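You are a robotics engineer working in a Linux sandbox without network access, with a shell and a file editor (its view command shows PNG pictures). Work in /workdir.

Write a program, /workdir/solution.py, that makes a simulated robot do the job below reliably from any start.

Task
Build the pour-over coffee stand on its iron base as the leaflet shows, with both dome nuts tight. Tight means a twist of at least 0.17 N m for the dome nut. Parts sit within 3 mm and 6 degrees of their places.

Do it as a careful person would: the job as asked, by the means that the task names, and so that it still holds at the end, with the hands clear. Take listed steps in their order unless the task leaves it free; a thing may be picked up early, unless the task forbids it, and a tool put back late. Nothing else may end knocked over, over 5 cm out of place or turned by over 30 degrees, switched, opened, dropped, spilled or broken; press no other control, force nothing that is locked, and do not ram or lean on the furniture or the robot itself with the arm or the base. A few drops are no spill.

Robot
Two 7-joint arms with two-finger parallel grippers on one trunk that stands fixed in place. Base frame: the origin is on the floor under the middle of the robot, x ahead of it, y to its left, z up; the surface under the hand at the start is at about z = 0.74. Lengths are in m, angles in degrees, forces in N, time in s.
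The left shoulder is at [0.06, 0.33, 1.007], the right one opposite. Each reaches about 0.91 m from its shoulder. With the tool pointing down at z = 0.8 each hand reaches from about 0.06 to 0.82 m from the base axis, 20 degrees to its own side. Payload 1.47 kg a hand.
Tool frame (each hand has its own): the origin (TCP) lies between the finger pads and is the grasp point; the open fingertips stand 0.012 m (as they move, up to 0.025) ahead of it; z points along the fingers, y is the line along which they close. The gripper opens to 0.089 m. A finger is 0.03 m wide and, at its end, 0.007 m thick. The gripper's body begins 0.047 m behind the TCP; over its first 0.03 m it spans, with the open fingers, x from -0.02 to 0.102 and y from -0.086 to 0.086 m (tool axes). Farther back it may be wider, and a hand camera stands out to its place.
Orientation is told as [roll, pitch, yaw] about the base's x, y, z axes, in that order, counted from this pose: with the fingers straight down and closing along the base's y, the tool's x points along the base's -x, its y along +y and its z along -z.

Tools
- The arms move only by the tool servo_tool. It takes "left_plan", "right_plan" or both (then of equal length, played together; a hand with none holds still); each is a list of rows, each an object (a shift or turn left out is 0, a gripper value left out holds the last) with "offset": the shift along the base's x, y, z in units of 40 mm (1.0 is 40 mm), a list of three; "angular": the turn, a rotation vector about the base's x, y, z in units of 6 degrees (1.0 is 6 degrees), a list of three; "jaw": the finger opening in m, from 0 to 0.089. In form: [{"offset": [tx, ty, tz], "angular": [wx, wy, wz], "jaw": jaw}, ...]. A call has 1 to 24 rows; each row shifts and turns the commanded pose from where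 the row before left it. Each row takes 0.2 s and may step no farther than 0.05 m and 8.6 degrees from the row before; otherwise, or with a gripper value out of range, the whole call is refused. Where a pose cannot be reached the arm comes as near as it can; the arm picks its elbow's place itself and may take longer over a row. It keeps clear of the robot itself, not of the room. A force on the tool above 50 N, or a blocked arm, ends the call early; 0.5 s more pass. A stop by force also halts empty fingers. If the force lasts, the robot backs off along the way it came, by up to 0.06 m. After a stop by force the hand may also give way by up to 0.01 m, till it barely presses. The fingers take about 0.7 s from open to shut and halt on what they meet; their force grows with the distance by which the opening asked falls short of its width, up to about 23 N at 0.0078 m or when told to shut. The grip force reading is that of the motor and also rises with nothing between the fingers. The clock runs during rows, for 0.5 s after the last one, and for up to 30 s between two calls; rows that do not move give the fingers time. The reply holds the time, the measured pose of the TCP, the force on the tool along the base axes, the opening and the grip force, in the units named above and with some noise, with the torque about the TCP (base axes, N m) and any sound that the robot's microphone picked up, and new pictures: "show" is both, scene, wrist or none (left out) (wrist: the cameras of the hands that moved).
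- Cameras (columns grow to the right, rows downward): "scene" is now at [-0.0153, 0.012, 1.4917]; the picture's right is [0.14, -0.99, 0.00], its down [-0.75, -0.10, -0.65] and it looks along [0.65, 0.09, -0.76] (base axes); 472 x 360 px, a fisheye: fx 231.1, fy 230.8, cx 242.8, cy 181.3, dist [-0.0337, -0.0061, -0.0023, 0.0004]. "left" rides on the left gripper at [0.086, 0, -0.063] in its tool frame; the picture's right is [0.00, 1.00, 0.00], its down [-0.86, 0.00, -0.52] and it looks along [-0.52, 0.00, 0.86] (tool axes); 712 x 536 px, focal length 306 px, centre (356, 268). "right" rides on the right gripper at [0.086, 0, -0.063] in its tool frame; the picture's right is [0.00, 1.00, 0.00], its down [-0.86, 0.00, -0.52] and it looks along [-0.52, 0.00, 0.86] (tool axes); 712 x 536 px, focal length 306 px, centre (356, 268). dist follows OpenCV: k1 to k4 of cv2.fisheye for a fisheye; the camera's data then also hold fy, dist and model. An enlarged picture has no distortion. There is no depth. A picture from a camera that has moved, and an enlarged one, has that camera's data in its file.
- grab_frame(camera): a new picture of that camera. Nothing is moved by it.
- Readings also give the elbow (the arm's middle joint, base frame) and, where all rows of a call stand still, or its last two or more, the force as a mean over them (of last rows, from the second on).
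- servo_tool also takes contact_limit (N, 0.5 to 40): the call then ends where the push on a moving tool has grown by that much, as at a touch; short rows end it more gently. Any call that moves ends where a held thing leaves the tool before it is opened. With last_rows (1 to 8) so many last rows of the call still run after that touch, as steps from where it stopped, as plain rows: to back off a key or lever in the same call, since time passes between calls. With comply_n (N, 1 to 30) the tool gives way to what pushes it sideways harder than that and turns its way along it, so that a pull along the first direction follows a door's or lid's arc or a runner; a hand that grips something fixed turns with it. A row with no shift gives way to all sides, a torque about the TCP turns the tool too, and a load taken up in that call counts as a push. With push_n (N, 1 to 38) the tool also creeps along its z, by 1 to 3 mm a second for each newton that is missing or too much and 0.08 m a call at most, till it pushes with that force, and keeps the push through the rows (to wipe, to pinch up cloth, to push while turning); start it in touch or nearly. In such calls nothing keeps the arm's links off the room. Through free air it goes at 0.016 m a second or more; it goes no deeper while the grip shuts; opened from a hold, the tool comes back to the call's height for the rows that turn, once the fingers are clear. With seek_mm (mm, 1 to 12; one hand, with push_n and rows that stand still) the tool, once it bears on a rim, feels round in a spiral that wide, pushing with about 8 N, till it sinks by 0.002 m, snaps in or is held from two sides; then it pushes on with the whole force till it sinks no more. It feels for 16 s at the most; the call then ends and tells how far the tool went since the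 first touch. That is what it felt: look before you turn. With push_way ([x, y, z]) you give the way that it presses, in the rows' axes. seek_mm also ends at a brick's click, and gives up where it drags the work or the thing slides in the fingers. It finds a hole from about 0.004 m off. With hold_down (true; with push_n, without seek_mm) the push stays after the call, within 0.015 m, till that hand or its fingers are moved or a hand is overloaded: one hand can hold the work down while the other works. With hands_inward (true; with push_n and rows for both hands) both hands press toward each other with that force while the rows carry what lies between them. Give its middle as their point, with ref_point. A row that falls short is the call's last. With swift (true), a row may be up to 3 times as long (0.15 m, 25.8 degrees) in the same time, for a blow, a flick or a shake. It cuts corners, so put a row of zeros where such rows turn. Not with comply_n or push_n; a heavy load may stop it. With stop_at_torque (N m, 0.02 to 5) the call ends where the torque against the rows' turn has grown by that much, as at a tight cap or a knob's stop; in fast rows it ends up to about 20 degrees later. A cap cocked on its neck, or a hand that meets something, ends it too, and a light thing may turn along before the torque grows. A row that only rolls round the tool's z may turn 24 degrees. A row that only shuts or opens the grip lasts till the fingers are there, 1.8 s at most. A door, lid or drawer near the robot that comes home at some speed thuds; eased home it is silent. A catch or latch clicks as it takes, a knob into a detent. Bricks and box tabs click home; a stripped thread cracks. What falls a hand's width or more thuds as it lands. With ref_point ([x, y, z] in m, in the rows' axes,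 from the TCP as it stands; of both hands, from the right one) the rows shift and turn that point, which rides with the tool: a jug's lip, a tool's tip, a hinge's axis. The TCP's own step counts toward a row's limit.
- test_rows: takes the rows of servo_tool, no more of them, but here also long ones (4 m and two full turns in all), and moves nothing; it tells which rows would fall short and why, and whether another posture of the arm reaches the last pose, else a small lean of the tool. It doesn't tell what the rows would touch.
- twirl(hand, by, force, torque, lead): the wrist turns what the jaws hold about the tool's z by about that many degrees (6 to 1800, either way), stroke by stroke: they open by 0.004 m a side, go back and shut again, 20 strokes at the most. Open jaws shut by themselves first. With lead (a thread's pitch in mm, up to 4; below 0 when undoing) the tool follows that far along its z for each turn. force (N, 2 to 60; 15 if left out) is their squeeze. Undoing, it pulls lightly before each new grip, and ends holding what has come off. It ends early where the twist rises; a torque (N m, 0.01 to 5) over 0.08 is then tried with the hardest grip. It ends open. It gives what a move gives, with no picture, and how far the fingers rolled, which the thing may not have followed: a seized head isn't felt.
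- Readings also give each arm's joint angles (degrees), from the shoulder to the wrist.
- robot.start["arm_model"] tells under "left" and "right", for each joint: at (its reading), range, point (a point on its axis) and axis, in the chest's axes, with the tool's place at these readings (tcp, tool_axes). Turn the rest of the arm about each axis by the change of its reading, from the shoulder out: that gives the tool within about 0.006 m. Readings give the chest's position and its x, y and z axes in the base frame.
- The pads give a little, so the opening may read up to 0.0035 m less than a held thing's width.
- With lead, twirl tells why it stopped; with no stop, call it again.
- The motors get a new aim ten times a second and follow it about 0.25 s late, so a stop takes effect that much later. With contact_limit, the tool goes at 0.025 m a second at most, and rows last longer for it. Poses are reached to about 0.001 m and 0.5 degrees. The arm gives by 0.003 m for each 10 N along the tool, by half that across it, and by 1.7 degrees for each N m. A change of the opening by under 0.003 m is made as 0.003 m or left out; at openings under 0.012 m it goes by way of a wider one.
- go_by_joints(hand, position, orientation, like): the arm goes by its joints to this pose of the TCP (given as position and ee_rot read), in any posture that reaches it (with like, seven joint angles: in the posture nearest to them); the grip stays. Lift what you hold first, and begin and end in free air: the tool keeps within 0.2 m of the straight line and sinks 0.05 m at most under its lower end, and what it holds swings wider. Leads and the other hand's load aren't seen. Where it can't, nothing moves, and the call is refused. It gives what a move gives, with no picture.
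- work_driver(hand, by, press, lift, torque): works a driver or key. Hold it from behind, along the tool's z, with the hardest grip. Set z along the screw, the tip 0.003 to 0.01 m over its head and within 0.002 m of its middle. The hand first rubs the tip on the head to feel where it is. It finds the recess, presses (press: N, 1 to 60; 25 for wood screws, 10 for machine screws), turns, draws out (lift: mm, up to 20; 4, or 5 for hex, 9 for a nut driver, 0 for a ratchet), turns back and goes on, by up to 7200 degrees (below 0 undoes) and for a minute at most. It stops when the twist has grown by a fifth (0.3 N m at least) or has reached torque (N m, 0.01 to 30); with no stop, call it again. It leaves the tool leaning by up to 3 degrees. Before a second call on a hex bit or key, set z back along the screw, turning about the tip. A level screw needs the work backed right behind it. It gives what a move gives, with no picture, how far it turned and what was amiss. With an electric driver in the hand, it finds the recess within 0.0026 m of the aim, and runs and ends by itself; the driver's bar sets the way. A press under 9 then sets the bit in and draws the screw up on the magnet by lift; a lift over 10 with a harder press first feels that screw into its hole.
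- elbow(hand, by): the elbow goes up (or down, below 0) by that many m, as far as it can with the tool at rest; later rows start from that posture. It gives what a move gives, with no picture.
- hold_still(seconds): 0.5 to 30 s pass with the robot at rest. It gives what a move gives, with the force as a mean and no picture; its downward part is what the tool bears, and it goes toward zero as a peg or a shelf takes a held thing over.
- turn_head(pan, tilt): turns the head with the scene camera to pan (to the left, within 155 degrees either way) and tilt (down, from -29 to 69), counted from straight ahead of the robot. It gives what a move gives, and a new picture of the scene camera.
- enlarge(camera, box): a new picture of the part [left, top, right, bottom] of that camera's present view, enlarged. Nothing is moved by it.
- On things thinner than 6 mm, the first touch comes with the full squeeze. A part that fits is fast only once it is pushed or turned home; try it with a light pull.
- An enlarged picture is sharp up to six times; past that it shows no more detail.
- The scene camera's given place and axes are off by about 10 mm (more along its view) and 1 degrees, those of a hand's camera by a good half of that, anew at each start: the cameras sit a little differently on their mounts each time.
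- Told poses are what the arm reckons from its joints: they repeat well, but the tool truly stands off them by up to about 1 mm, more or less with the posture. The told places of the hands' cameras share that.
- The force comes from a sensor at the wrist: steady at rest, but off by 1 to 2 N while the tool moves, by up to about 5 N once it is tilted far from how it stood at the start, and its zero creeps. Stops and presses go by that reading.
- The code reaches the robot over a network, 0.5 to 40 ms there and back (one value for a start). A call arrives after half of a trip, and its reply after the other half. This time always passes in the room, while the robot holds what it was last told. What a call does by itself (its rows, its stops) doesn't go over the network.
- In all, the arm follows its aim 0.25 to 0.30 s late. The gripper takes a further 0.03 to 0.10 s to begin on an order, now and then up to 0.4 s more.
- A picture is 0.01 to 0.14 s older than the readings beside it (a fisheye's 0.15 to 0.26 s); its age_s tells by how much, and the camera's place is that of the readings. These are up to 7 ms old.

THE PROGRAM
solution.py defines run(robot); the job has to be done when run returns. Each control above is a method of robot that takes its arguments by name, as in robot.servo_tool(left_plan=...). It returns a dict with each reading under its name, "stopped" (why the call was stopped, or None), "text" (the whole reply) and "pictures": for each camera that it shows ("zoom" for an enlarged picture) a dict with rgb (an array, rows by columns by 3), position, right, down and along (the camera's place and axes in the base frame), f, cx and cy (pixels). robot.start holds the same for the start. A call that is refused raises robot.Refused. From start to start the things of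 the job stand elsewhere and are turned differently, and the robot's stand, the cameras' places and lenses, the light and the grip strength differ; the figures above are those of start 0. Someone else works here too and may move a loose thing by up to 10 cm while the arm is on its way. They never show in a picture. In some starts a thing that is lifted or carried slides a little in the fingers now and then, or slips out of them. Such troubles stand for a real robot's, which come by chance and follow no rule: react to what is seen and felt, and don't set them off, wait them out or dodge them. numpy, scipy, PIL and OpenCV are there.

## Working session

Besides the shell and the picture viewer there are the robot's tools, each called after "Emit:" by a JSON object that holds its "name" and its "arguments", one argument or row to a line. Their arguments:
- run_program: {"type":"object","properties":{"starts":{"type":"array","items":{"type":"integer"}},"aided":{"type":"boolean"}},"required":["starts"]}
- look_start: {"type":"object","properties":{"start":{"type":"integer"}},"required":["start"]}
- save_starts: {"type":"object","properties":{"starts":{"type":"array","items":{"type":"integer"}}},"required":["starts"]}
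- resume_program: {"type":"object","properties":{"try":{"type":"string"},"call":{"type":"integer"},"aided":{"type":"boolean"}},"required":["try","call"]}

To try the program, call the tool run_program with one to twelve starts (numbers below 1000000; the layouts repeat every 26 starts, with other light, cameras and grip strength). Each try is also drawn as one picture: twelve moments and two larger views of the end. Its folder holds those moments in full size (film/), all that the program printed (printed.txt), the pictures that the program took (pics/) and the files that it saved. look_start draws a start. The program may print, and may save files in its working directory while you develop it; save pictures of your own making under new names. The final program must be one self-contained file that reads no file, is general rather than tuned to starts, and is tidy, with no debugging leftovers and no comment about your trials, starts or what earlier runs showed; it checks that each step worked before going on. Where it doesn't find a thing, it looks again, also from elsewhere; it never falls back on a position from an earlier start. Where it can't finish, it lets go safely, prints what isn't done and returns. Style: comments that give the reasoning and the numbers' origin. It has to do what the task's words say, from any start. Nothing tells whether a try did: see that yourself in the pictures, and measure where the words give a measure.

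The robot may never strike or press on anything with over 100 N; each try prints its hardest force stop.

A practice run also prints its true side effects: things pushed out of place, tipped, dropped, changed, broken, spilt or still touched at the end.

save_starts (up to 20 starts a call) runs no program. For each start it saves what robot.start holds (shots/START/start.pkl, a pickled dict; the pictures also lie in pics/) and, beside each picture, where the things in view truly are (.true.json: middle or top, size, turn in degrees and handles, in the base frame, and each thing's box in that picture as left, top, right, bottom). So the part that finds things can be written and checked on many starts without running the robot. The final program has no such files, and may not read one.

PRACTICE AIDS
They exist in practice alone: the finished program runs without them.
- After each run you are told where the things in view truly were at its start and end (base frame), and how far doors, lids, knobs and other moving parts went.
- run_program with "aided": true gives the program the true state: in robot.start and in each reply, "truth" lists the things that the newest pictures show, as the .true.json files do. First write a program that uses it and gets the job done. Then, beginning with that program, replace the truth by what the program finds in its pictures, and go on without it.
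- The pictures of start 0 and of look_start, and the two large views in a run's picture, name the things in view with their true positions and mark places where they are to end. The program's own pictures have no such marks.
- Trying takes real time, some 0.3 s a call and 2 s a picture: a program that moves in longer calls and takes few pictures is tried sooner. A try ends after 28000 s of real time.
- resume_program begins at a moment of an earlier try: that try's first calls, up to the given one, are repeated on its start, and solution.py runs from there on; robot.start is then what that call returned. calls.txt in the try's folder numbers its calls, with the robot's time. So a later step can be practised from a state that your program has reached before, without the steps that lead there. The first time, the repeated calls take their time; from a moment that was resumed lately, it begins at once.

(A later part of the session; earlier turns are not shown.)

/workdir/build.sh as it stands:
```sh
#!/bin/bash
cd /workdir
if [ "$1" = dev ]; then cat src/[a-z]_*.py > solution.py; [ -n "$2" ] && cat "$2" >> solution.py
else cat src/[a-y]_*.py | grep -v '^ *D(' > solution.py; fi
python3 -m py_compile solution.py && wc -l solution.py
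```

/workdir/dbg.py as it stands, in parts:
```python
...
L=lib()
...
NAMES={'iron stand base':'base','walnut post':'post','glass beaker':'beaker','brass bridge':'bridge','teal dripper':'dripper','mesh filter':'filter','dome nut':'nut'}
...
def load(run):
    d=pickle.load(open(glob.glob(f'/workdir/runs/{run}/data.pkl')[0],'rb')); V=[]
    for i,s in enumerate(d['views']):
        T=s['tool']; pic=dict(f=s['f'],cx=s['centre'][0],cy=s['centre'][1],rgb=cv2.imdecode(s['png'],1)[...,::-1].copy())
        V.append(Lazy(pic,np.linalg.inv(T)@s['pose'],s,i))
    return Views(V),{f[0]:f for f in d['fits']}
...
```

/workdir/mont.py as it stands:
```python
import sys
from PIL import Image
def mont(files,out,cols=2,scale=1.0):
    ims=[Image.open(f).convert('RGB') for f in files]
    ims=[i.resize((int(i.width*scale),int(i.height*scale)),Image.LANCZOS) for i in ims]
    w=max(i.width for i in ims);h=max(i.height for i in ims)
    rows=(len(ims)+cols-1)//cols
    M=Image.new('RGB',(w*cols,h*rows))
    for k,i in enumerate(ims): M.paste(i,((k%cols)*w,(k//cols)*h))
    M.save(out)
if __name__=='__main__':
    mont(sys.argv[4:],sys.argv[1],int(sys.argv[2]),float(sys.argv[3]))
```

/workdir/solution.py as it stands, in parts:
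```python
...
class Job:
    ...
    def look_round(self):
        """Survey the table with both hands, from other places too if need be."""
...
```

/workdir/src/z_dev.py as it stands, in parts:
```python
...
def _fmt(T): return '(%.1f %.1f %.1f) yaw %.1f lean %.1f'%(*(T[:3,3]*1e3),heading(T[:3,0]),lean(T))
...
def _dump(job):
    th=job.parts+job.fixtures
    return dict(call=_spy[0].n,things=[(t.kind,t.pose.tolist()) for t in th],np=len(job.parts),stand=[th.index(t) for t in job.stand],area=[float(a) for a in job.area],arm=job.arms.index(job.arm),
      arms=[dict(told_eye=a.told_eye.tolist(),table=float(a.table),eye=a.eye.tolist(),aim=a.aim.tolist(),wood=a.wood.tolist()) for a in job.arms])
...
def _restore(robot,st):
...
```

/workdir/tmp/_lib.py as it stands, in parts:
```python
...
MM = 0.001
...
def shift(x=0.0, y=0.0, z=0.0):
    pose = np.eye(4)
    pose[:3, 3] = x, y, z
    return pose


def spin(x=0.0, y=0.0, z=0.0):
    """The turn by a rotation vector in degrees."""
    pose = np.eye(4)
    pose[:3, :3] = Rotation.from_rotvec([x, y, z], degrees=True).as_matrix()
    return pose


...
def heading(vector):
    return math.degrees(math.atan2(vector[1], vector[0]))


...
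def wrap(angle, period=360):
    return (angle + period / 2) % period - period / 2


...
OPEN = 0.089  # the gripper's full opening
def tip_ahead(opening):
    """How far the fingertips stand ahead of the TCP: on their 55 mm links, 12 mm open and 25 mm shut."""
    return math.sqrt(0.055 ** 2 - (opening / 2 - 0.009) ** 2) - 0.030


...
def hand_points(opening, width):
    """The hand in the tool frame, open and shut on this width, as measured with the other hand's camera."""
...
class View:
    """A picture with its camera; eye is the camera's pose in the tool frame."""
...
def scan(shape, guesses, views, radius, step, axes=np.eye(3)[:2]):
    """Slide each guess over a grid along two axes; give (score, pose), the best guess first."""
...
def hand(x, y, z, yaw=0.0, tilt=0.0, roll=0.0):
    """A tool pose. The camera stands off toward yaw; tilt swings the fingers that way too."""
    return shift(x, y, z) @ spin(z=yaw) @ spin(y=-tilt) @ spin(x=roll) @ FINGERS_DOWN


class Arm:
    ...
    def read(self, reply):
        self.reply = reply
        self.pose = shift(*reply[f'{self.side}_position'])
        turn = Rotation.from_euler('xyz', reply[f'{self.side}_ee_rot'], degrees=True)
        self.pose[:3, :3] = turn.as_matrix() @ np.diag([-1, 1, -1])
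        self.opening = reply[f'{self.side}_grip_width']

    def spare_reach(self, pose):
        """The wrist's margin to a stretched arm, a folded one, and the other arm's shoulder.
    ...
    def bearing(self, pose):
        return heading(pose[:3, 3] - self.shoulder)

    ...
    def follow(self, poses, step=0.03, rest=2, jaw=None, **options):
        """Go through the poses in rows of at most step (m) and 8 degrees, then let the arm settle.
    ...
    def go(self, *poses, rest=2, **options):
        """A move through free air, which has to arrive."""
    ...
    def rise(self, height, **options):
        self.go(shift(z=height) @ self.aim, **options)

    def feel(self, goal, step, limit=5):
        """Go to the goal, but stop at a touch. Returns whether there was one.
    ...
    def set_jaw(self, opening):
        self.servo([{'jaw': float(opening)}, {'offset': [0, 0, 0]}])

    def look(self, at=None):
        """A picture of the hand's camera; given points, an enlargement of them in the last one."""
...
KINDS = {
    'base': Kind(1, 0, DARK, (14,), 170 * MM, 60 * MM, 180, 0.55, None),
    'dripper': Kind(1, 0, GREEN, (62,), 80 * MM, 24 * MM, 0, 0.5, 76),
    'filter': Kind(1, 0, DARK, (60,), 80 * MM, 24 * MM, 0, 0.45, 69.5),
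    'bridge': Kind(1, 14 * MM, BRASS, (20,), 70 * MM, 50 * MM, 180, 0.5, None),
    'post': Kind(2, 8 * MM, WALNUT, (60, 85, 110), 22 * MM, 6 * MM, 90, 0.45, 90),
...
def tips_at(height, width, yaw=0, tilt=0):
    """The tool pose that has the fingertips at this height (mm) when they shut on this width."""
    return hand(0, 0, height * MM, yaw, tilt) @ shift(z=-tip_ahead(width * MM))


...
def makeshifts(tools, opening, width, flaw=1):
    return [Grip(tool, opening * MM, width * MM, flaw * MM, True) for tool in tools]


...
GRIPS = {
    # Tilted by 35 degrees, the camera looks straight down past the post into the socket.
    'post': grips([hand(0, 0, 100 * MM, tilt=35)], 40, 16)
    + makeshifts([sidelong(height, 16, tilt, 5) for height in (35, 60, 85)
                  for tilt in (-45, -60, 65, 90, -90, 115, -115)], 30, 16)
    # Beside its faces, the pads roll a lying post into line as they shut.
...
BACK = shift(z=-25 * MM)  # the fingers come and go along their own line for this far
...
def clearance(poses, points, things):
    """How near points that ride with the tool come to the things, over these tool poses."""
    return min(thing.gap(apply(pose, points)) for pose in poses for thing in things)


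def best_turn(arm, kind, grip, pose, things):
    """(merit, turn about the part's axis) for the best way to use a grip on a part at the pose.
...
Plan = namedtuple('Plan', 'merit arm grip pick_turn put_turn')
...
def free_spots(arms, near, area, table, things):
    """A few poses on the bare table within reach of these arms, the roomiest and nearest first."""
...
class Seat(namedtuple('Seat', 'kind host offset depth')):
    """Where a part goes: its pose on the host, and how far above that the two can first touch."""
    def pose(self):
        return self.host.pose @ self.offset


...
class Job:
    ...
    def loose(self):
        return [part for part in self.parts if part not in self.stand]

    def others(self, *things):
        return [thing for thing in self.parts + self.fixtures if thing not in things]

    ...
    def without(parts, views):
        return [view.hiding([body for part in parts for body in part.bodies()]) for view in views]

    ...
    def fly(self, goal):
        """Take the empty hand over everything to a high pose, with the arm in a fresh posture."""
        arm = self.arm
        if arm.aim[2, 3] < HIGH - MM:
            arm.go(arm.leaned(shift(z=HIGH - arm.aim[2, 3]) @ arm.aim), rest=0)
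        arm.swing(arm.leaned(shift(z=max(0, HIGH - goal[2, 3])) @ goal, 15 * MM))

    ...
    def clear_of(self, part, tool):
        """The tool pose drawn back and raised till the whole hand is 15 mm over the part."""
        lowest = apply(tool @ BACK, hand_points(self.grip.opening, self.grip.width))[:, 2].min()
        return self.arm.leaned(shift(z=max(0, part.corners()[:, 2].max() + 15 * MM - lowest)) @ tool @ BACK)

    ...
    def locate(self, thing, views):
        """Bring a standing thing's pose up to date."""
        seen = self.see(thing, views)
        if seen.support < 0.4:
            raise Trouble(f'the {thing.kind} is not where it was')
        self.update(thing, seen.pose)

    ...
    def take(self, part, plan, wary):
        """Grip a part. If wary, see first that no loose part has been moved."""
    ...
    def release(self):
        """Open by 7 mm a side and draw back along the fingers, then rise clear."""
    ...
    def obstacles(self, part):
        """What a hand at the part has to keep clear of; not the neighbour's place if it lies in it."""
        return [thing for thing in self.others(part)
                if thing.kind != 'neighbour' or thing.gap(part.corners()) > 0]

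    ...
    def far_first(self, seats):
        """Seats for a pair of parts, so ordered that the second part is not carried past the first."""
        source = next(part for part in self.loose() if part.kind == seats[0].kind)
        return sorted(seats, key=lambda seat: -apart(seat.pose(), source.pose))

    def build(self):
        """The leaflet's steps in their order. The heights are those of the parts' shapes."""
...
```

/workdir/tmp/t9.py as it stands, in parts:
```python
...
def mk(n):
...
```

```bash
cd /workdir && cat > tmp/qt.py <<'EOF'
# per-side merits for the posts
import sys; sys.path.insert(0,'/workdir/tmp'); import t9
from t9 import *
import os
def truth2(s):
    d={}
    for c in ('scene','left','right'):
        for t in json.load(open(f'/workdir/shots/{s}/pics/000_{c}.true.json'))['things']:
            if t['name'] in NAMES: d[(t['name'],tuple(t['centre']))]=(NAMES[t['name']],L.shift(*t['centre'][:2],t['foot_top_z'][0])@L.spin(z=t['yaw']))
    return list(d.values())
t9.truth=truth2
def side(arm,grip,pose,things):
    k=L.KINDS['post']; L.KINDS['post']=k._replace(period=360)
    r=[L.best_turn(arm,'post',grip,pose@L.spin(z=y),things)[0] for y in (0,90,180,270)]
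    L.KINDS['post']=k; return np.array(r)
for lay in range(26):
    n=next(n for n in range(700000,700120) if n%26==lay)
    try: job=mk(n)
    except Exception as e: print(lay,'skip',e); continue
    base=job.stand[0]; g=L.GRIPS['post'][0]; txt=[]
    for seat in job.far_first([L.Seat('post',base,L.shift(x,0,L.PLATE_TOP),0.02) for x in (L.SOCKET_X,-L.SOCKET_X)]):
        best=[];same=[]
        for part in [p for p in job.loose() if p.kind=='post']:
            for arm in job.arms:
                a=side(arm,g,part.pose,job.obstacles(part)); b=side(arm,g,seat.pose(),job.others(base))
                for i in range(4):
                    for j in range(4):
                        m=min(a[i],b[j])+(a[i]+b[j])/10
                        best.append((m,arm.side[0],i,j,id(part),part))
        top=max(best,key=lambda t:t[0]); sm=max([t for t in best if t[2]==t[3]],key=lambda t:t[0])
        txt.append('%5.1f %s%d%d | same %5.1f %s%d'%(top[0]*1e3,*top[1:4],sm[0]*1e3,*sm[1:3]))
        p=sm[-1]; p.pose=seat.pose(); job.stand.append(p)
    print(lay,'   ||   '.join(txt))
EOF
python3 tmp/qt.py
```

```text
0   5.6 l01 | same   5.5 l0   ||    12.4 l11 | same  12.4 l1
1  11.7 l01 | same  11.6 l0   ||    12.6 l11 | same  12.6 l1
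2   5.3 r21 | same   5.3 r2   ||    12.6 l11 | same  12.6 l1
3   5.2 l11 | same   5.2 l1   ||    12.7 l11 | same  12.7 l1
4  11.8 l01 | same  11.7 l0   ||    12.8 l11 | same  12.8 l1
5   5.1 l11 | same   5.1 l1   ||    12.6 l11 | same  12.6 l1
6   6.5 l01 | same   6.4 l0   ||    12.5 r11 | same  12.5 r1
7   5.0 r11 | same   5.0 r1   ||    12.6 l11 | same  12.6 l1
8   5.2 l11 | same   5.2 l1   ||    12.8 l11 | same  12.8 l1
9   5.3 l11 | same   5.3 l1   ||    13.1 l11 | same  13.1 l1
10   8.8 l01 | same   8.8 l0   ||    12.9 l11 | same  12.9 l1
11   8.1 r23 | same   6.5 r2   ||    12.5 l13 | same -1098.9 l3
12   5.2 l11 | same   5.2 l1   ||    12.7 l11 | same  12.7 l1
13   5.3 l11 | same   5.3 l1   ||    12.9 l11 | same  12.9 l1
14  11.5 l01 | same  11.5 l0   ||    12.9 r11 | same  12.9 r1
15   5.1 l11 | same   5.1 l1   ||    12.5 l11 | same  12.5 l1
16   5.2 l11 | same   5.2 l1   ||    12.7 l11 | same  12.7 l1
17   5.0 l11 | same   5.0 l1   ||    12.4 l11 | same  12.4 l1
18   5.2 l11 | same   5.2 l1   ||    12.8 l11 | same  12.8 l1
19   5.1 l11 | same   5.1 l1   ||    12.6 l11 | same  12.6 l1
20   5.2 l11 | same   5.2 l1   ||    12.6 l11 | same  12.6 l1
21   5.4 r11 | same   5.4 r1   ||    12.9 r11 | same  12.9 r1
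22   4.8 r11 | same   4.8 r1   ||    12.4 l11 | same  12.4 l1
23   6.2 r21 | same   6.2 r2   ||    12.5 l11 | same  12.5 l1
24   5.2 l11 | same   5.2 l1   ||    12.7 l11 | same  12.7 l1
25   9.8 l01 | same   9.8 l0   ||    12.6 l11 | same  12.6 l1
```

```bash
cd /workdir; sed -n 545,553p solution.py; cat > tmp/x.py <<'EOF'
def dev(robot):
    job=Job(robot); job.look_round(); _states.append(_dump(job))
EOF
./build.sh dev tmp/x.py; python3 - <<'EOF'
import json
for n in range(700000,700120):
    if n%26==11:
        print([(t['name'],t['yaw']) for t in json.load(open(f'/workdir/shots/{n}/pics/000_scene.true.json'))['things'] if 'post' in t['name'] or 'base' in t['name']]); break
EOF
```

```text
FINGERS_DOWN = spin(x=180)  # with the camera on the far side, the wrist is mid-way in its range


def hand(x, y, z, yaw=0.0, tilt=0.0, roll=0.0):
    """A tool pose. The camera stands off toward yaw; tilt swings the fingers that way too."""
    return shift(x, y, z) @ spin(z=yaw) @ spin(y=-tilt) @ spin(x=roll) @ FINGERS_DOWN


1766 solution.py
[('iron stand base', 86.0), ('walnut post', -95.0), ('walnut post', -95.0)]
```

Emit:
{"name": "run_program", "arguments": {
  "starts": [588018],
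  "aided": true
}}

```text
start 588018: the program ran to its end; ended at 53 s after 48 calls; force stops 0; side effects: none; picture: runs/072_start588018/film.png
truly, at the start (base frame, m): iron stand base middle [0.67, 0.042, 0.759], turned -88.0 degrees; walnut post middle [0.773, 0.021, 0.814], turned -95.0 degrees; walnut post middle [0.768, -0.038, 0.814], turned -95.0 degrees; glass beaker middle [0.402, 0.164, 0.786], turned -125.0 degrees; brass bridge middle [0.505, 0.039, 0.758], turned -92.0 degrees; teal dripper middle [0.508, -0.164, 0.773], turned 64.0 degrees; mesh filter middle [0.692, -0.145, 0.772], turned -97.0 degrees; dome nut middle [0.565, 0.224, 0.75], turned 71.0 degrees; dome nut middle [0.675, 0.2, 0.75], turned -177.0 degrees; bridge rest middle [0.505, 0.039, 0.747], turned -92.0 degrees; crank grip middle [0.565, -0.288, 0.758], turned -90.0 degrees; red tape gun middle [0.569, 0.454, 0.769], turned 10.0 degrees; crank nut middle [0.645, -0.278, 0.749], turned -90.0 degrees; mill crank middle [0.565, -0.391, 0.751], turned -90.0 degrees; crank spacer middle [0.645, -0.335, 0.744], turned -90.0 degrees; grind setting ring middle [0.645, -0.4, 0.75], turned -90.0 degrees
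truly, at the end (base frame, m): iron stand base middle [0.67, 0.042, 0.759], turned -88.0 degrees; walnut post middle [0.773, 0.021, 0.814], turned -95.0 degrees; walnut post middle [0.768, -0.038, 0.814], turned -95.0 degrees; glass beaker middle [0.402, 0.164, 0.786], turned -125.0 degrees; brass bridge middle [0.505, 0.039, 0.758], turned -92.0 degrees; teal dripper middle [0.508, -0.164, 0.773], turned 64.0 degrees; mesh filter middle [0.692, -0.145, 0.772], turned -97.0 degrees; dome nut middle [0.565, 0.224, 0.75], turned 71.0 degrees; dome nut middle [0.675, 0.2, 0.75], turned -177.0 degrees; brown carton back bottom flap middle [0.436, 0.67, 0.751], turned to 0.0 degrees (shut 90.0, open 0.0); brown carton back wall middle [0.525, 0.67, 0.751], turned to 178.0 degrees (shut 90.0, open 0.0); brown carton front bottom flap middle [0.436, 0.81, 0.742], turned to 0.0 degrees (shut 90.0, open 0.0); ring burr middle [0.56, -0.628, 0.75], turned -90.0 degrees; brown carton left bottom flap middle [0.44, 0.84, 0.748], turned to 0.0 degrees (shut 90.0, open 0.0); grounds drawer middle [0.597, -0.725, 0.762], turned -90.0 degrees; brown carton back top flap middle [0.614, 0.67, 0.751], turned to 0.0 degrees (shut 90.0, open 0.0)
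truly, parts that move: brown carton back bottom flap turns from 90 (shut) to 0 (open) degrees: 0 at the start, 0 to 0 on the way, 0 at the end; brown carton back wall turns from 90 (shut) to 0 (open) degrees: 178 at the start, 178 to 178 on the way, 178 at the end; brown carton front bottom flap turns from 90 (shut) to 0 (open) degrees: 0 at the start, 0 to 0 on the way, 0 at the end; brown carton left bottom flap turns from 90 (shut) to 0 (open) degrees: 0 at the start, 0 to 0 on the way, 0 at the end; brown carton back top flap turns from 90 (shut) to 0 (open) degrees: 0 at the start, 0 to 0 on the way, 0 at the end
```

```bash
cd /workdir && cat > tmp/mk8.py <<'EOF'
# mk8.py CALL X Y bodyfile : harness with the stand built and the filter rim-down at X Y
import pickle,sys
st=pickle.load(open('runs/072_start588018/data.pkl','rb'))['states'][0]; st['call']=int(sys.argv[1])
open('tmp/_res.py','w').write(f'''_ST={st!r}
def _setup(robot):
    job=_restore(robot,_ST)
    d=pickle.load(open('/workdir/runs/072_start588018/data.pkl','rb')); V=[]
    for s in d['views'][:14]:
        pic=dict(f=s['f'],cx=s['centre'][0],cy=s['centre'][1],rgb=cv2.imdecode(s['png'],1)[...,::-1].copy())
        V.append(View(pic,s['tool'],np.linalg.inv(s['tool'])@s['pose'],s['opening'],s['wood']))
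    job.first_views=Job.without(job.loose(),V); del d
    right=job.arms[1]
    for thing in job.others(): thing.pose=shift(z=right.table-job.arm.table)@thing.pose
    job.arm=right; right.aim=right.pose; job.arms[0].aim=job.arms[0].pose; job.grip=GRIPS['filter'][0]
    fp=job.fit_part; seats=[]
    def skip(seat):
        if seat.kind=='filter': seats.append(seat); return
        part=[p for p in job.loose() if p.kind==seat.kind][0]; part.pose=seat.pose(); job.stand.append(part); return part
    job.fit_part=skip; job.far_first=lambda s:s; job.build(); job.fit_part=fp
    part=job.loose()[0]; part.pose=shift({sys.argv[2]},{sys.argv[3]},right.table+0.0648)@spin(x=180)
    return job,part,seats[0]
'''+open(sys.argv[4]).read())
EOF
cat > tmp/b1.py <<'EOF'
def dev(robot):
    job,part,seat=_setup(robot); arm=job.arm
    # slide
    foot=shift(*part.pose[:2,3],arm.table); things=job.obstacles(part)
    best=[]
    for tilt in (0,20,35,-20):
        g=makeshifts([spin(x=180)@shift(z=-0.0648)@tips_at(44,58,tilt=tilt)],76,58)[0]
        m,turn=best_turn(arm,'filter',g,part.pose,things); D('tilt',tilt,m,turn); best.append((m,tilt,turn,g))
    m,tilt,turn,g=max(best,key=lambda b:b[0])
    job.take(part,Plan(m,arm,g,turn,0),False); arm.look()
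    spots=free_spots([arm],part.pose,job.area,arm.table,things); D([_fmt(s) for s in spots])
    spot=spots[0]
    D(arm.feel(shift(*(spot-foot)[:2,3])@arm.aim,0.005,15)); arm.look()
    job.release(); arm.look()
    job.locate(part,[arm.look()]); D('AT',_fmt(part.pose))
EOF
python3 tmp/mk8.py 399 0.785 -0.122 tmp/b1.py && ./build.sh dev tmp/_res.py
```

```text
1797 solution.py
```

Emit:
{"name": "resume_program", "arguments": {
  "try": "071_start588018",
  "call": 399,
  "aided": true
}}

```text
start 588018: the program ran to its end; ended at 895 s after 11 calls; force stops 0; side effects: none; picture: runs/073_start588018/film.png
truly, at the start (base frame, m): iron stand base middle [0.67, 0.042, 0.759], turned -88.0 degrees; walnut post middle [0.773, 0.021, 0.814], turned -95.0 degrees; walnut post middle [0.768, -0.038, 0.814], turned -95.0 degrees; glass beaker middle [0.402, 0.164, 0.786], turned -125.0 degrees; brass bridge middle [0.505, 0.039, 0.758], turned -92.0 degrees; teal dripper middle [0.508, -0.164, 0.773], turned 64.0 degrees; mesh filter middle [0.692, -0.145, 0.772], turned -97.0 degrees; dome nut middle [0.565, 0.224, 0.75], turned 71.0 degrees; dome nut middle [0.675, 0.2, 0.75], turned -177.0 degrees; bridge rest middle [0.505, 0.039, 0.747], turned -92.0 degrees; crank grip middle [0.565, -0.288, 0.758], turned -90.0 degrees; red tape gun middle [0.569, 0.454, 0.769], turned 10.0 degrees; crank nut middle [0.645, -0.278, 0.749], turned -90.0 degrees; mill crank middle [0.565, -0.391, 0.751], turned -90.0 degrees; crank spacer middle [0.645, -0.335, 0.744], turned -90.0 degrees; grind setting ring middle [0.645, -0.4, 0.75], turned -90.0 degrees
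truly, at the end (base frame, m): iron stand base middle [0.67, 0.042, 0.759], turned -88.0 degrees; walnut post middle [0.673, -0.033, 0.82], turned -90.0 degrees; walnut post middle [0.668, 0.118, 0.82], turned 180.0 degrees; glass beaker middle [0.67, 0.042, 0.8], turned -156.0 degrees; brass bridge middle [0.671, 0.042, 0.87], turned -88.0 degrees; teal dripper middle [0.671, 0.043, 0.895], turned 95.0 degrees; mesh filter middle [0.809, -0.115, 0.772], turned -15.0 degrees; dome nut middle [0.673, -0.033, 0.884], turned 17.0 degrees; dome nut middle [0.669, 0.118, 0.884], turned 85.0 degrees; post holder middle [0.771, -0.008, 0.756], turned -95.0 degrees; spoked bearing ring middle [0.725, -0.298, 0.75], turned -90.0 degrees; leaflet middle [0.939, 0.038, 0.873], turned -86.0 degrees; crank grip middle [0.565, -0.288, 0.758], turned -90.0 degrees; copper hopper middle [0.735, -0.39, 0.767], turned -90.0 degrees; grind setting ring middle [0.645, -0.4, 0.75], turned -90.0 degrees; bridge rest middle [0.505, 0.039, 0.747], turned -92.0 degrees
truly, parts that move: brown carton back bottom flap turns from 90 (shut) to 0 (open) degrees: 0 at the start, 0 to 0 on the way, 0 at the end; brown carton back wall turns from 90 (shut) to 0 (open) degrees: 178 at the start, 178 to 178 on the way, 178 at the end; brown carton right wall turns from 90 (shut) to 0 (open) degrees: 2 at the start, 2 to 2 on the way, 2 at the end; brown carton front bottom flap turns from 90 (shut) to 0 (open) degrees: 0 at the start, 0 to 0 on the way, 0 at the end; brown carton left bottom flap turns from 90 (shut) to 0 (open) degrees: 0 at the start, 0 to 0 on the way, 0 at the end; brown carton right top flap turns from 90 (shut) to 0 (open) degrees: -0 at the start, -0 to -0 on the way, -0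 at the end
CRASH ^^^^^^^^^^^^^
  File "solution.py", line 1406, in take
    raise Trouble(f'the fingers closed to {width / MM:.0f} mm on the {part.kind}')
<run_path>.Trouble: the fingers closed to 48 mm on the filter
```

```bash
cd /workdir && cut -c1-210 runs/073_start588018/log.txt | head -40; P=runs/073_start588018/pics; ls $P | grep png | tr '\n' ' '; python3 mont.py tmp/a.png 3 0.6 $(ls $P/*right.png $P/*zoom.png| tail -3)
```

```text
tilt 0 -1.0 0
tilt 20 0.010559113563730472 345
tilt 35 0.010989754534640905 345
tilt -20 0.00020830595418543018 105
400 t884 R swing<fly  [759.7, -128.8, 1020.2] F [-0.2, 0.0, 1.2] T [-0.03, 0.09, 0.0] jaw 0.0/23 q [-5, 29, 26, 85, -22, 33, 14]  
401 t885 R settle<swing  [759.7, -129.0, 1020.2] F [-0.2, -0.1, 1.3] T [-0.01, 0.1, 0.01] jaw 0.0/23 q [-5, 29, 26, 85, -22, 33, 14]  
  SWUNG [ 0.3 -0.1  0.2]
402 t887 R take<dev  [759.0, -128.7, 845.3] F [-0.1, -0.2, 1.2] T [0.01, 0.12, 0.02] jaw 76.0/0 q [2, 41, 13, 93, -32, 11, 24]  
  GONE 2 [-0.4  0.2  0.2] 
  fit#1 locate/see ? v[0, 1] sup 0.68 n 586 moved [ 0.2 -0.8  1.1] (785.2 -122.8 804.6) yaw 15.1 lean 180.0
  fit#2 locate/see ? v[0, 1] sup 0.69 n 586 moved [ 0.2 -0.8  1.1] (785.2 -122.8 804.6) yaw 15.2 lean 180.0
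  SEE filter kept 0.68 [ 0.2 -0.8  1.1] slid 0.69 [ 0.2 -0.8  1.1] 586
405 t888 R take<dev  [759.8, -129.4, 846.4] F [-0.3, -0.4, 1.0] T [0.03, 0.07, 0.03] jaw 76.0/0 q [2, 41, 14, 93, -32, 12, 24]  
  GONE 0 [0.2 0.3 0.2] 
406 t890 R feel<take {'contact_limit': 5} [759.7, -129.4, 821.9] F [-0.6, -0.1, 1.2] T [-0.01, 0.06, 0.0] jaw 76.0/0 q [4, 44, 11, 93, -33, 9, 26]  
407 t892 R feel<take {'contact_limit': 5} [773.8, -126.1, 801.8] F [0.1, -0.5, 1.7] T [0.02, 0.18, 0.05] jaw 76.0/0 q [5, 49, 10, 88, -32, 9, 25]  
  fit#3 take/see ? v[2] sup 0.89 n 157 moved [-0.1  0.1 -1.4] (785.1 -122.7 803.3) yaw 15.1 lean 180.0
  fit#4 take/see ? v[2] sup 0.86 n 157 moved [-0.1  0.1 -1.4] (785.1 -122.7 803.3) yaw 14.7 lean 180.0
  SEE filter kept 0.89 [-0.1  0.1 -1.4] slid 0.86 [-0.1  0.1 -1.4] 157
409 t893 R set_jaw<take  [775.2, -125.5, 809.7] F [-1.8, -1.0, 9.2] T [0.02, 0.08, 0.04] jaw 48.4/26 q [5, 48, 10, 88, -32, 8, 25]  
410 t896 R set_jaw<take  [775.3, -124.6, 813.4] F [0.3, -0.2, 1.6] T [0.0, 0.2, 0.03] jaw 75.7/0 q [4, 48, 11, 89, -32, 8, 25]  
Traceback (most recent call last):
  File "solution.py", line 1762, in run
    try: (globals().get('dev') or _run)(_spy[0])
         ~~~~~~~~~~~~~~~~~~~~~~~~~~~~~~^^^^^^^^^
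  File "solution.py", line 1792, in dev
    job.take(part,Plan(m,arm,g,turn,0),False); arm.look()
    ~~~~~~~~^^^^^^^^^^^^^^^^^^^^^^^^^^^^^^^^^
  File "solution.py", line 1406, in take
    raise Trouble(f'the fingers closed to {width / MM:.0f} mm on the {part.kind}')
<run_path>.Trouble: the fingers closed to 48 mm on the filter

real 11 cpu 1 MB 234
451_right.png 452_zoom.png 456_right.png 
```

View /workdir/tmp/a.png

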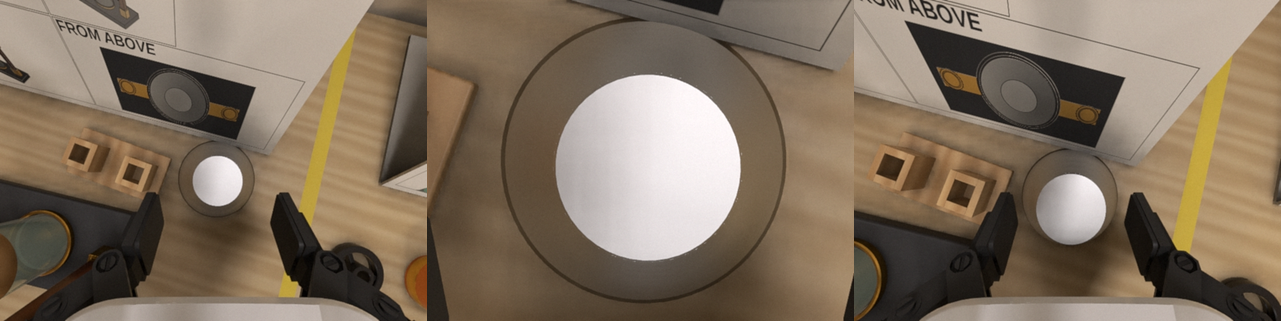

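```bash
cd /workdir && cat > tmp/b2.py <<'EOF'
def tipping(roll,opening,out,up):
    return shift(0,-(45+out)*MM,up*MM)@hand(0,0,0,roll=roll)@shift(0,-opening*MM/2,-tip_ahead(opening*MM))
def dev(robot):
    job,part,seat=_setup(robot); arm=job.arm
    foot=shift(*part.pose[:2,3],arm.table); things=job.obstacles(part)
    goal=shift(0.46,-0.13,arm.table); way=heading((goal-foot)[:3,3]); best=[]
    for side in (90,-90):
      for roll in (0,15,-15,25,-25):
        tool=foot@spin(z=way+side)@hand(0,0,0.046,0,0,roll)@shift(z=-tip_ahead(0.064))
        pts=hand_points(0.070,0.064)
        c=clearance([tool,tool@BACK],pts,things); r=arm.spare_reach(tool); D(side,roll,round(c*1e3),round(r*1e3),round(wrap(heading(tool[:3,0])-arm.bearing(tool))))
        best.append((min(c,r/2,0.01)-abs(roll)*1e-5-abs(wrap(heading(tool[:3,0])-arm.bearing(tool)))*1e-5,tool))
    tool=max(best,key=lambda b:b[0])[1]
    job.grip=makeshifts([tool],70,64)[0]
    job.fly(job.clear_of(part,tool)); arm.go(job.clear_of(part,tool),jaw=0.070); arm.look()
    arm.feel(tool@BACK,5*MM) or arm.feel(tool,5*MM); arm.look()
    D(arm.feel(shift(*(goal-foot)[:2,3])@arm.aim,0.005,5)); arm.look()
    part.pose=shift(*(goal-foot)[:2,3])@part.pose
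    arm.go(job.clear_of(part,arm.aim),step=0.01,jaw=OPEN)
    v=[arm.look()]; _,p=scan(part.shape,[part.pose],v,0.03,0.002)[0]; part.pose=p; job.locate(part,v); D('AT',_fmt(part.pose),'call',_spy[0].n)
    foot=shift(*part.pose[:2,3],arm.table)@spin(z=YAW)
    job.grip=makeshifts([tool],89,84)[0]
    first=foot@tipping(21,89,2.5,4)
    job.fly(job.clear_of(part,first)); arm.go(job.clear_of(part,first)); arm.look()
    arm.feel(first@BACK,5*MM) or arm.feel(first,3*MM); arm.look()
    arm.set_jaw(0.085); arm.look()
    for r,o,out,up in PATH:
        D(r,arm.follow([foot@tipping(r,o,out,up)],0.004,rest=1,jaw=o*MM,contact_limit=8)); arm.look()
    arm.go(arm.aim@shift(z=-0.06),step=0.005); arm.look(); arm.rise(0.1); arm.look()
YAW=90
PATH=[(32,85,0,5),(44,85,0,6.5),(55,85,0,9),(65,78,3,18),(65,78,20,22),(65,78,45,22),(65,78,75,20)]
EOF
python3 tmp/mk8.py 399 0.785 -0.122 tmp/b2.py && ./build.sh dev tmp/_res.py
```

```text
1813 solution.py
```

Emit:
{"name": "resume_program", "arguments": {
  "try": "071_start588018",
  "call": 399,
  "aided": true
}}

```text
start 588018: the program ran to its end; ended at 897 s after 11 calls; force stops 0; side effects: none; picture: runs/074_start588018/film.png
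truly, at the start (base frame, m): iron stand base middle [0.67, 0.042, 0.759], turned -88.0 degrees; walnut post middle [0.773, 0.021, 0.814], turned -95.0 degrees; walnut post middle [0.768, -0.038, 0.814], turned -95.0 degrees; glass beaker middle [0.402, 0.164, 0.786], turned -125.0 degrees; brass bridge middle [0.505, 0.039, 0.758], turned -92.0 degrees; teal dripper middle [0.508, -0.164, 0.773], turned 64.0 degrees; mesh filter middle [0.692, -0.145, 0.772], turned -97.0 degrees; dome nut middle [0.565, 0.224, 0.75], turned 71.0 degrees; dome nut middle [0.675, 0.2, 0.75], turned -177.0 degrees; bridge rest middle [0.505, 0.039, 0.747], turned -92.0 degrees; crank grip middle [0.565, -0.288, 0.758], turned -90.0 degrees; red tape gun middle [0.569, 0.454, 0.769], turned 10.0 degrees; crank nut middle [0.645, -0.278, 0.749], turned -90.0 degrees; mill crank middle [0.565, -0.391, 0.751], turned -90.0 degrees; crank spacer middle [0.645, -0.335, 0.744], turned -90.0 degrees; grind setting ring middle [0.645, -0.4, 0.75], turned -90.0 degrees
truly, at the end (base frame, m): iron stand base middle [0.67, 0.042, 0.759], turned -88.0 degrees; walnut post middle [0.672, -0.033, 0.82], turned -90.0 degrees; walnut post middle [0.668, 0.118, 0.82], turned 180.0 degrees; glass beaker middle [0.67, 0.042, 0.8], turned -156.0 degrees; brass bridge middle [0.67, 0.042, 0.87], turned -88.0 degrees; teal dripper middle [0.67, 0.043, 0.895], turned 95.0 degrees; mesh filter middle [0.73, -0.123, 0.772], turned -11.0 degrees; dome nut middle [0.672, -0.033, 0.884], turned 17.0 degrees; post holder middle [0.771, -0.008, 0.756], turned -95.0 degrees; crank nut middle [0.645, -0.278, 0.749], turned -90.0 degrees; spoked bearing ring middle [0.725, -0.298, 0.75], turned -90.0 degrees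; crank grip middle [0.565, -0.288, 0.758], turned -90.0 degrees; crank spacer middle [0.645, -0.335, 0.744], turned -90.0 degrees; leaflet middle [0.924, 0.035, 0.873], turned -90.0 degrees; copper hopper middle [0.735, -0.39, 0.767], turned -90.0 degrees; bridge rest middle [0.505, 0.039, 0.747], turned -92.0 degrees
truly, parts that move: brown carton back bottom flap turns from 90 (shut) to 0 (open) degrees: 0 at the start, 0 to 0 on the way, 0 at the end; brown carton right bottom flap turns from 90 (shut) to 0 (open) degrees: -0 at the start, -0 to -0 on the way, -0 at the end; brown carton back wall turns from 90 (shut) to 0 (open) degrees: 178 at the start, 178 to 178 on the way, 178 at the end
CRASH                             ~~~~~~~~~~^^^^^^^^
  File "solution.py", line 1293, in locate
    raise Trouble(f'the {thing.kind} is not where it was')
<run_path>.Trouble: the filter is not where it was
```

```bash
cd /workdir && cut -c1-250 runs/074_start588018/log.txt | head -32; P=runs/074_start588018/pics; python3 mont.py tmp/a.png 4 0.45 $(ls $P/*right.png)
```

```text
90 0 0 -31 -105
90 15 20 35 -105
90 -15 -19 -101 -104
90 25 20 73 -105
90 -25 -36 -147 -104
-90 0 0 -31 75
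-90 15 -19 -101 76
-90 -15 20 35 75
-90 25 -36 -147 76
-90 -25 20 73 75
400 t886 R swing<fly  [773.5, -122.4, 1019.6] F [-0.1, -0.2, 1.5] T [0.02, 0.06, 0.02] jaw 0.0/23 q [17, 45, 0, 48, -4, 67, -72]  
401 t886 R settle<swing  [773.4, -122.1, 1019.8] F [-0.4, -0.5, 1.1] T [0.06, 0.01, 0.03] jaw 0.0/23 q [17, 45, 0, 48, -4, 67, -72]  
  SWUNG [ 0.   0.2 -0.2]
402 t888 R dev<run  [773.6, -122.3, 847.7] F [-0.1, 0.1, 1.4] T [-0.01, 0.03, 0.0] jaw 69.9/0 q [16, 52, 0, 62, -6, 50, -70]  
  GONE 2 [ 0.2 -0.  -0.2] 
404 t890 R feel<dev {'contact_limit': 5} [773.1, -122.1, 827.9] F [-0.2, -0.4, 1.1] T [0.06, 0.01, 0.02] jaw 69.9/0 q [16, 53, 0, 63, -6, 48, -70]  
405 t892 R feel<dev {'contact_limit': 5} [779.9, -122.3, 804.1] F [-0.3, -0.1, 1.5] T [0.01, 0.01, 0.01] jaw 69.9/0 q [16, 57, 0, 61, -6, 46, -70]  
407 t895 R feel<dev {'contact_limit': 5} [717.2, -123.4, 804.6] F [1.9, 0.4, 1.6] T [0.01, 0.22, -0.19] jaw 69.9/0 q [19, 43, -1, 85, -5, 36, -67] STOP stopped in row 15 (right hand): TOUCH 
True
409 t897 R dev<run  [710.4, -123.6, 848.2] F [0.2, -0.1, 1.3] T [0.02, 0.09, 0.01] jaw 88.8/0 q [19, 38, 0, 86, -6, 40, -68]  
  GONE 2 [-0.3  0.2  0.3] 
  fit#1 locate/see ? v[3] sup 0.00 n 0 moved [0. 0. 0.] (430.0 -160.0 803.6) yaw 0.0 lean 180.0
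  fit#2 locate/see ? v[3] sup 0.00 n 0 moved [0. 0. 0.] (426.0 -164.0 803.6) yaw 0.0 lean 180.0
  SEE filter kept 0.00 [0. 0. 0.] slid 0.00 [-4. -4.  0.] 0
Traceback (most recent call last):
  File "solution.py", line 1762, in run
    try: (globals().get('dev') or _run)(_spy[0])
         ~~~~~~~~~~~~~~~~~~~~~~~~~~~~~~^^^^^^^^^
  File "solution.py", line 1802, in dev
    v=[arm.look()]; _,p=scan(part.shape,[part.pose],v,0.03,0.002)[0]; part.pose=p; job.locate(part,v); D('AT',_fmt(part.pose),'call',_spy[0].n)
                                                                                   ~~~~~~~~~~^^^^^^^^
  File "solution.py", line 1293, in locate
```

View /workdir/tmp/a.png

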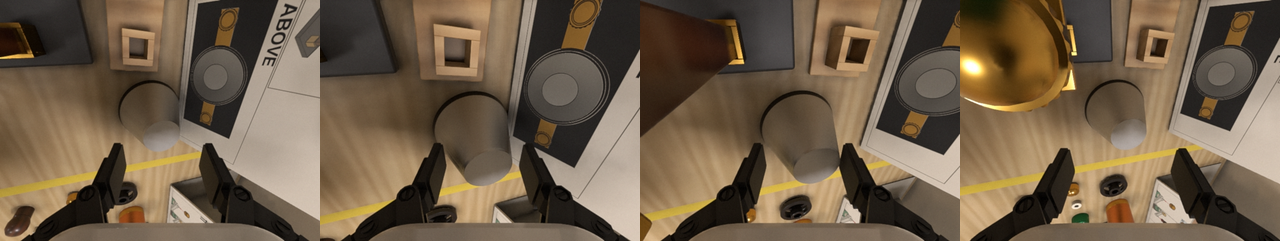

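```bash
cd /workdir && sed -i 's/for side in (90,-90):/for side in (90,):/' tmp/b2.py && python3 tmp/mk8.py 399 0.785 -0.122 tmp/b2.py && ./build.sh dev tmp/_res.py
```

```text
1813 solution.py
```

Emit:
{"name": "resume_program", "arguments": {
  "try": "071_start588018",
  "call": 399,
  "aided": true
}}

```text
start 588018: the program ran to its end; ended at 935 s after 40 calls; force stops 0; side effects: none; picture: runs/075_start588018/film.png
truly, at the start (base frame, m): iron stand base middle [0.67, 0.042, 0.759], turned -88.0 degrees; walnut post middle [0.773, 0.021, 0.814], turned -95.0 degrees; walnut post middle [0.768, -0.038, 0.814], turned -95.0 degrees; glass beaker middle [0.402, 0.164, 0.786], turned -125.0 degrees; brass bridge middle [0.505, 0.039, 0.758], turned -92.0 degrees; teal dripper middle [0.508, -0.164, 0.773], turned 64.0 degrees; mesh filter middle [0.692, -0.145, 0.772], turned -97.0 degrees; dome nut middle [0.565, 0.224, 0.75], turned 71.0 degrees; dome nut middle [0.675, 0.2, 0.75], turned -177.0 degrees; bridge rest middle [0.505, 0.039, 0.747], turned -92.0 degrees; crank grip middle [0.565, -0.288, 0.758], turned -90.0 degrees; red tape gun middle [0.569, 0.454, 0.769], turned 10.0 degrees; crank nut middle [0.645, -0.278, 0.749], turned -90.0 degrees; mill crank middle [0.565, -0.391, 0.751], turned -90.0 degrees; crank spacer middle [0.645, -0.335, 0.744], turned -90.0 degrees; grind setting ring middle [0.645, -0.4, 0.75], turned -90.0 degrees
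truly, at the end (base frame, m): iron stand base middle [0.67, 0.042, 0.759], turned -88.0 degrees; walnut post middle [0.673, -0.033, 0.82], turned -90.0 degrees; walnut post middle [0.668, 0.118, 0.82], turned 180.0 degrees; glass beaker middle [0.67, 0.042, 0.8], turned -156.0 degrees; brass bridge middle [0.671, 0.042, 0.87], turned -88.0 degrees; teal dripper middle [0.671, 0.043, 0.895], turned 95.0 degrees; mesh filter middle [0.473, -0.128, 0.772], turned -12.0 degrees; bridge rest middle [0.505, 0.039, 0.747], turned -92.0 degrees; spoked bearing ring middle [0.725, -0.298, 0.75], turned -90.0 degrees; post holder middle [0.771, -0.008, 0.756], turned -95.0 degrees; brown carton back bottom flap middle [0.436, 0.67, 0.751], turned to 0.0 degrees (shut 90.0, open 0.0); brown carton back wall middle [0.525, 0.67, 0.751], turned to 178.0 degrees (shut 90.0, open 0.0); brown carton front bottom flap middle [0.436, 0.81, 0.742], turned to 0.0 degrees (shut 90.0, open 0.0); brown carton left bottom flap middle [0.44, 0.84, 0.748], turned to 0.0 degrees (shut 90.0, open 0.0); brown carton back top flap middle [0.614, 0.67, 0.751], turned to 0.0 degrees (shut 90.0, open 0.0); red tape gun middle [0.569, 0.454, 0.769], turned 10.0 degrees
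truly, parts that move: brown carton back bottom flap turns from 90 (shut) to 0 (open) degrees: 0 at the start, 0 to 0 on the way, 0 at the end; brown carton right bottom flap turns from 90 (shut) to 0 (open) degrees: -0 at the start, -0 to -0 on the way, -0 at the end; brown carton back wall turns from 90 (shut) to 0 (open) degrees: 178 at the start, 178 to 178 on the way, 178 at the end; brown carton front bottom flap turns from 90 (shut) to 0 (open) degrees: 0 at the start, 0 to 0 on the way, 0 at the end; brown carton left bottom flap turns from 90 (shut) to 0 (open) degrees: 0 at the start, 0 to 0 on the way, 0 at the end; brown carton back top flap turns from 90 (shut) to 0 (open) degrees: 0 at the start, 0 to 0 on the way, 0 at the end
CRASH ^^^^^^^^^^^^^^^^^^^^^
  File "solution.py", line 678, in go
    raise Trouble(f'the {self.side} arm ended {short / MM:.0f} mm from its aim')
<run_path>.Trouble: the right arm ended 59 mm from its aim
```

```bash
cd /workdir && R=$(ls -d runs/*_start588018 | tail -1); cut -c1-200 $R/log.txt | sed -n 6,50p | grep -v GONE; python3 mont.py tmp/a.png 5 0.36 $(ls $R/pics/*right.png | tail -15)
```

```text
400 t884 R swing<fly  [773.4, -122.1, 1020.2] F [-0.2, 0.0, 1.1] T [-0.01, 0.02, 0.01] jaw 0.0/23 q [20, 45, -6, 48, 0, 67, 105]  
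401 t885 R settle<swing  [773.3, -122.2, 1020.1] F [-0.3, 0.2, 1.0] T [-0.02, 0.0, -0.01] jaw 0.0/23 q [20, 45, -6, 48, 0, 67, 105]  
  SWUNG [-0.1  0.1  0.1]
402 t887 R dev<run  [773.4, -122.6, 847.9] F [-0.2, -0.3, 1.0] T [0.04, -0.01, 0.01] jaw 69.9/0 q [20, 52, -6, 62, 1, 50, 105]  
404 t889 R feel<dev {'contact_limit': 5} [773.4, -122.2, 828.3] F [0.3, -0.2, 1.0] T [0.02, 0.09, 0.02] jaw 69.9/0 q [21, 54, -6, 63, 1, 48, 105]  
405 t891 R feel<dev {'contact_limit': 5} [780.0, -122.4, 803.9] F [-0.1, -0.4, 1.2] T [0.05, 0.04, 0.02] jaw 69.9/0 q [20, 58, -6, 60, 1, 47, 105]  
407 t896 R feel<dev {'contact_limit': 5} [662.0, -124.6, 803.8] F [0.1, -0.3, 1.5] T [0.03, 0.05, 0.01] jaw 70.5/0 q [26, 34, -7, 101, -1, 29, 110]  
408 t901 R feel<dev {'contact_limit': 5} [544.8, -127.4, 804.3] F [0.2, -0.1, 1.3] T [0.02, 0.07, 0.01] jaw 70.5/0 q [34, 18, -11, 128, -7, 19, 119]  
409 t906 R feel<dev {'contact_limit': 5} [456.6, -128.4, 804.4] F [0.3, 0.0, 1.2] T [0.0, 0.1, 0.01] jaw 70.5/0 q [42, 6, -15, 145, -17, 15, 133]  
False
411 t908 R dev<run  [449.9, -128.7, 847.9] F [0.1, 0.0, 0.8] T [-0.01, 0.04, 0.01] jaw 88.8/0 q [43, -1, -14, 145, -17, 24, 132]  
412 t909 R dev<run  [448.5, -131.0, 847.8] F [0.1, 0.0, 1.2] T [0.0, 0.06, 0.0] jaw 88.8/0 q [43, -2, -14, 145, -17, 24, 132]  
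  fit#1 locate/see ? v[3] sup 0.95 n 176 moved [-0.3  0.6 -1. ] (471.7 -127.4 802.6) yaw 0.1 lean 180.0
  fit#2 locate/see ? v[3] sup 0.96 n 176 moved [ 0.6  0.7 -1. ] (471.6 -127.3 802.6) yaw 0.7 lean 180.0
  SEE filter kept 0.95 [-0.3  0.6 -1. ] slid 0.96 [-0.4  0.7 -1. ] 176
AT (471.7 -127.4 802.6) yaw 0.1 lean 180.0 call 413
414 t911 R fly<dev  [448.0, -130.1, 1020.2] F [0.1, -0.5, 0.8] T [0.07, 0.04, 0.02] jaw 88.8/0 q [42, -18, -10, 130, -13, 55, 126]  
415 t915 R swing<fly  [490.6, -126.9, 1020.2] F [-0.3, -0.2, 1.2] T [0.07, -0.15, -0.01] jaw 88.8/0 q [8, 17, 15, 85, 4, 97, -66]  
416 t916 R settle<swing  [490.6, -127.1, 1020.1] F [-0.4, 0.1, 1.2] T [0.04, -0.16, 0.0] jaw 88.8/0 q [8, 17, 15, 85, 4, 97, -66]  
  SWUNG [-0.3  0.3  0.1]
417 t918 R dev<run  [490.7, -127.3, 848.1] F [-0.1, -0.2, 0.7] T [0.07, -0.1, -0.01] jaw 88.8/0 q [8, 24, 15, 103, 2, 71, -67]  
419 t921 R feel<dev {'contact_limit': 5} [490.5, -127.0, 793.2] F [-0.3, -0.2, 1.1] T [0.08, -0.14, -0.01] jaw 88.8/0 q [8, 30, 14, 105, 1, 64, -67]  
420 t924 R feel<dev {'contact_limit': 5} [481.9, -127.6, 769.8] F [-0.2, -0.3, 1.2] T [0.09, -0.14, -0.01] jaw 88.8/0 q [9, 31, 14, 108, 0, 60, -67]  
422 t925 R set_jaw<dev  [481.9, -127.4, 769.9] F [-0.1, -0.4, 1.7] T [0.11, -0.16, -0.02] jaw 84.8/0 q [9, 31, 14, 108, 0, 60, -67]  
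424 t926 R dev<run {'contact_limit': 8} [488.6, -127.6, 777.9] F [-0.1, -0.4, 1.5] T [0.13, -0.18, -0.04] jaw 85.2/0 q [8, 40, 14, 93, 2, 77, -69]  
32 None
426 t928 R dev<run {'contact_limit': 8} [496.2, -127.0, 784.9] F [-0.1, -0.7, 2.2] T [0.11, -0.24, -0.04] jaw 85.2/0 q [8, 51, 14, 75, 3, 95, -69]  
44 None
428 t929 R dev<run {'contact_limit': 8} [503.7, -127.5, 790.6] F [-0.1, 0.1, 0.7] T [0.1, -0.13, 0.02] jaw 84.8/0 q [9, 67, 15, 50, 5, 114, -67]  
55 None
430 t931 R dev<run {'contact_limit': 8} [509.0, -127.4, 793.6] F [-0.2, -0.5, 0.9] T [0.16, -0.18, -0.06] jaw 78.0/0 q [11, 79, 15, 28, 5, 128, -65]  ['right hand out of reach, approached as far as th
65 None
432 t932 R dev<run {'contact_limit': 8} [509.0, -127.5, 793.6] F [-0.2, -0.5, 0.9] T [0.17, -0.18, -0.06] jaw 78.0/0 q [11, 79, 15, 28, 5, 128, -65]  ['right hand out of reach, approached as far as th
65 None
434 t933 R dev<run {'contact_limit': 8} [509.0, -127.5, 793.6] F [-0.2, -0.5, 0.8] T [0.16, -0.17, -0.06] jaw 78.0/0 q [11, 79, 15, 28, 5, 128, -65]  ['right hand out of reach, approached as far as th
65 None
436 t933 R dev<run {'contact_limit': 8} [509.2, -127.5, 793.5] F [-0.3, -0.4, 1.4] T [0.16, -0.25, -0.04] jaw 78.0/0 q [12, 82, 16, 23, 5, 130, -65]  ['right hand out of reach, approached as far as th
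65 None
438 t934 R dev<run  [508.7, -128.3, 794.5] F [-0.1, -0.2, 0.9] T [0.15, -0.17, -0.02] jaw 78.0/0 q [12, 84, 16, 19, 4, 132, -64]  ['right hand out of reach, approached as far as the arm can: row 1 (ro
```

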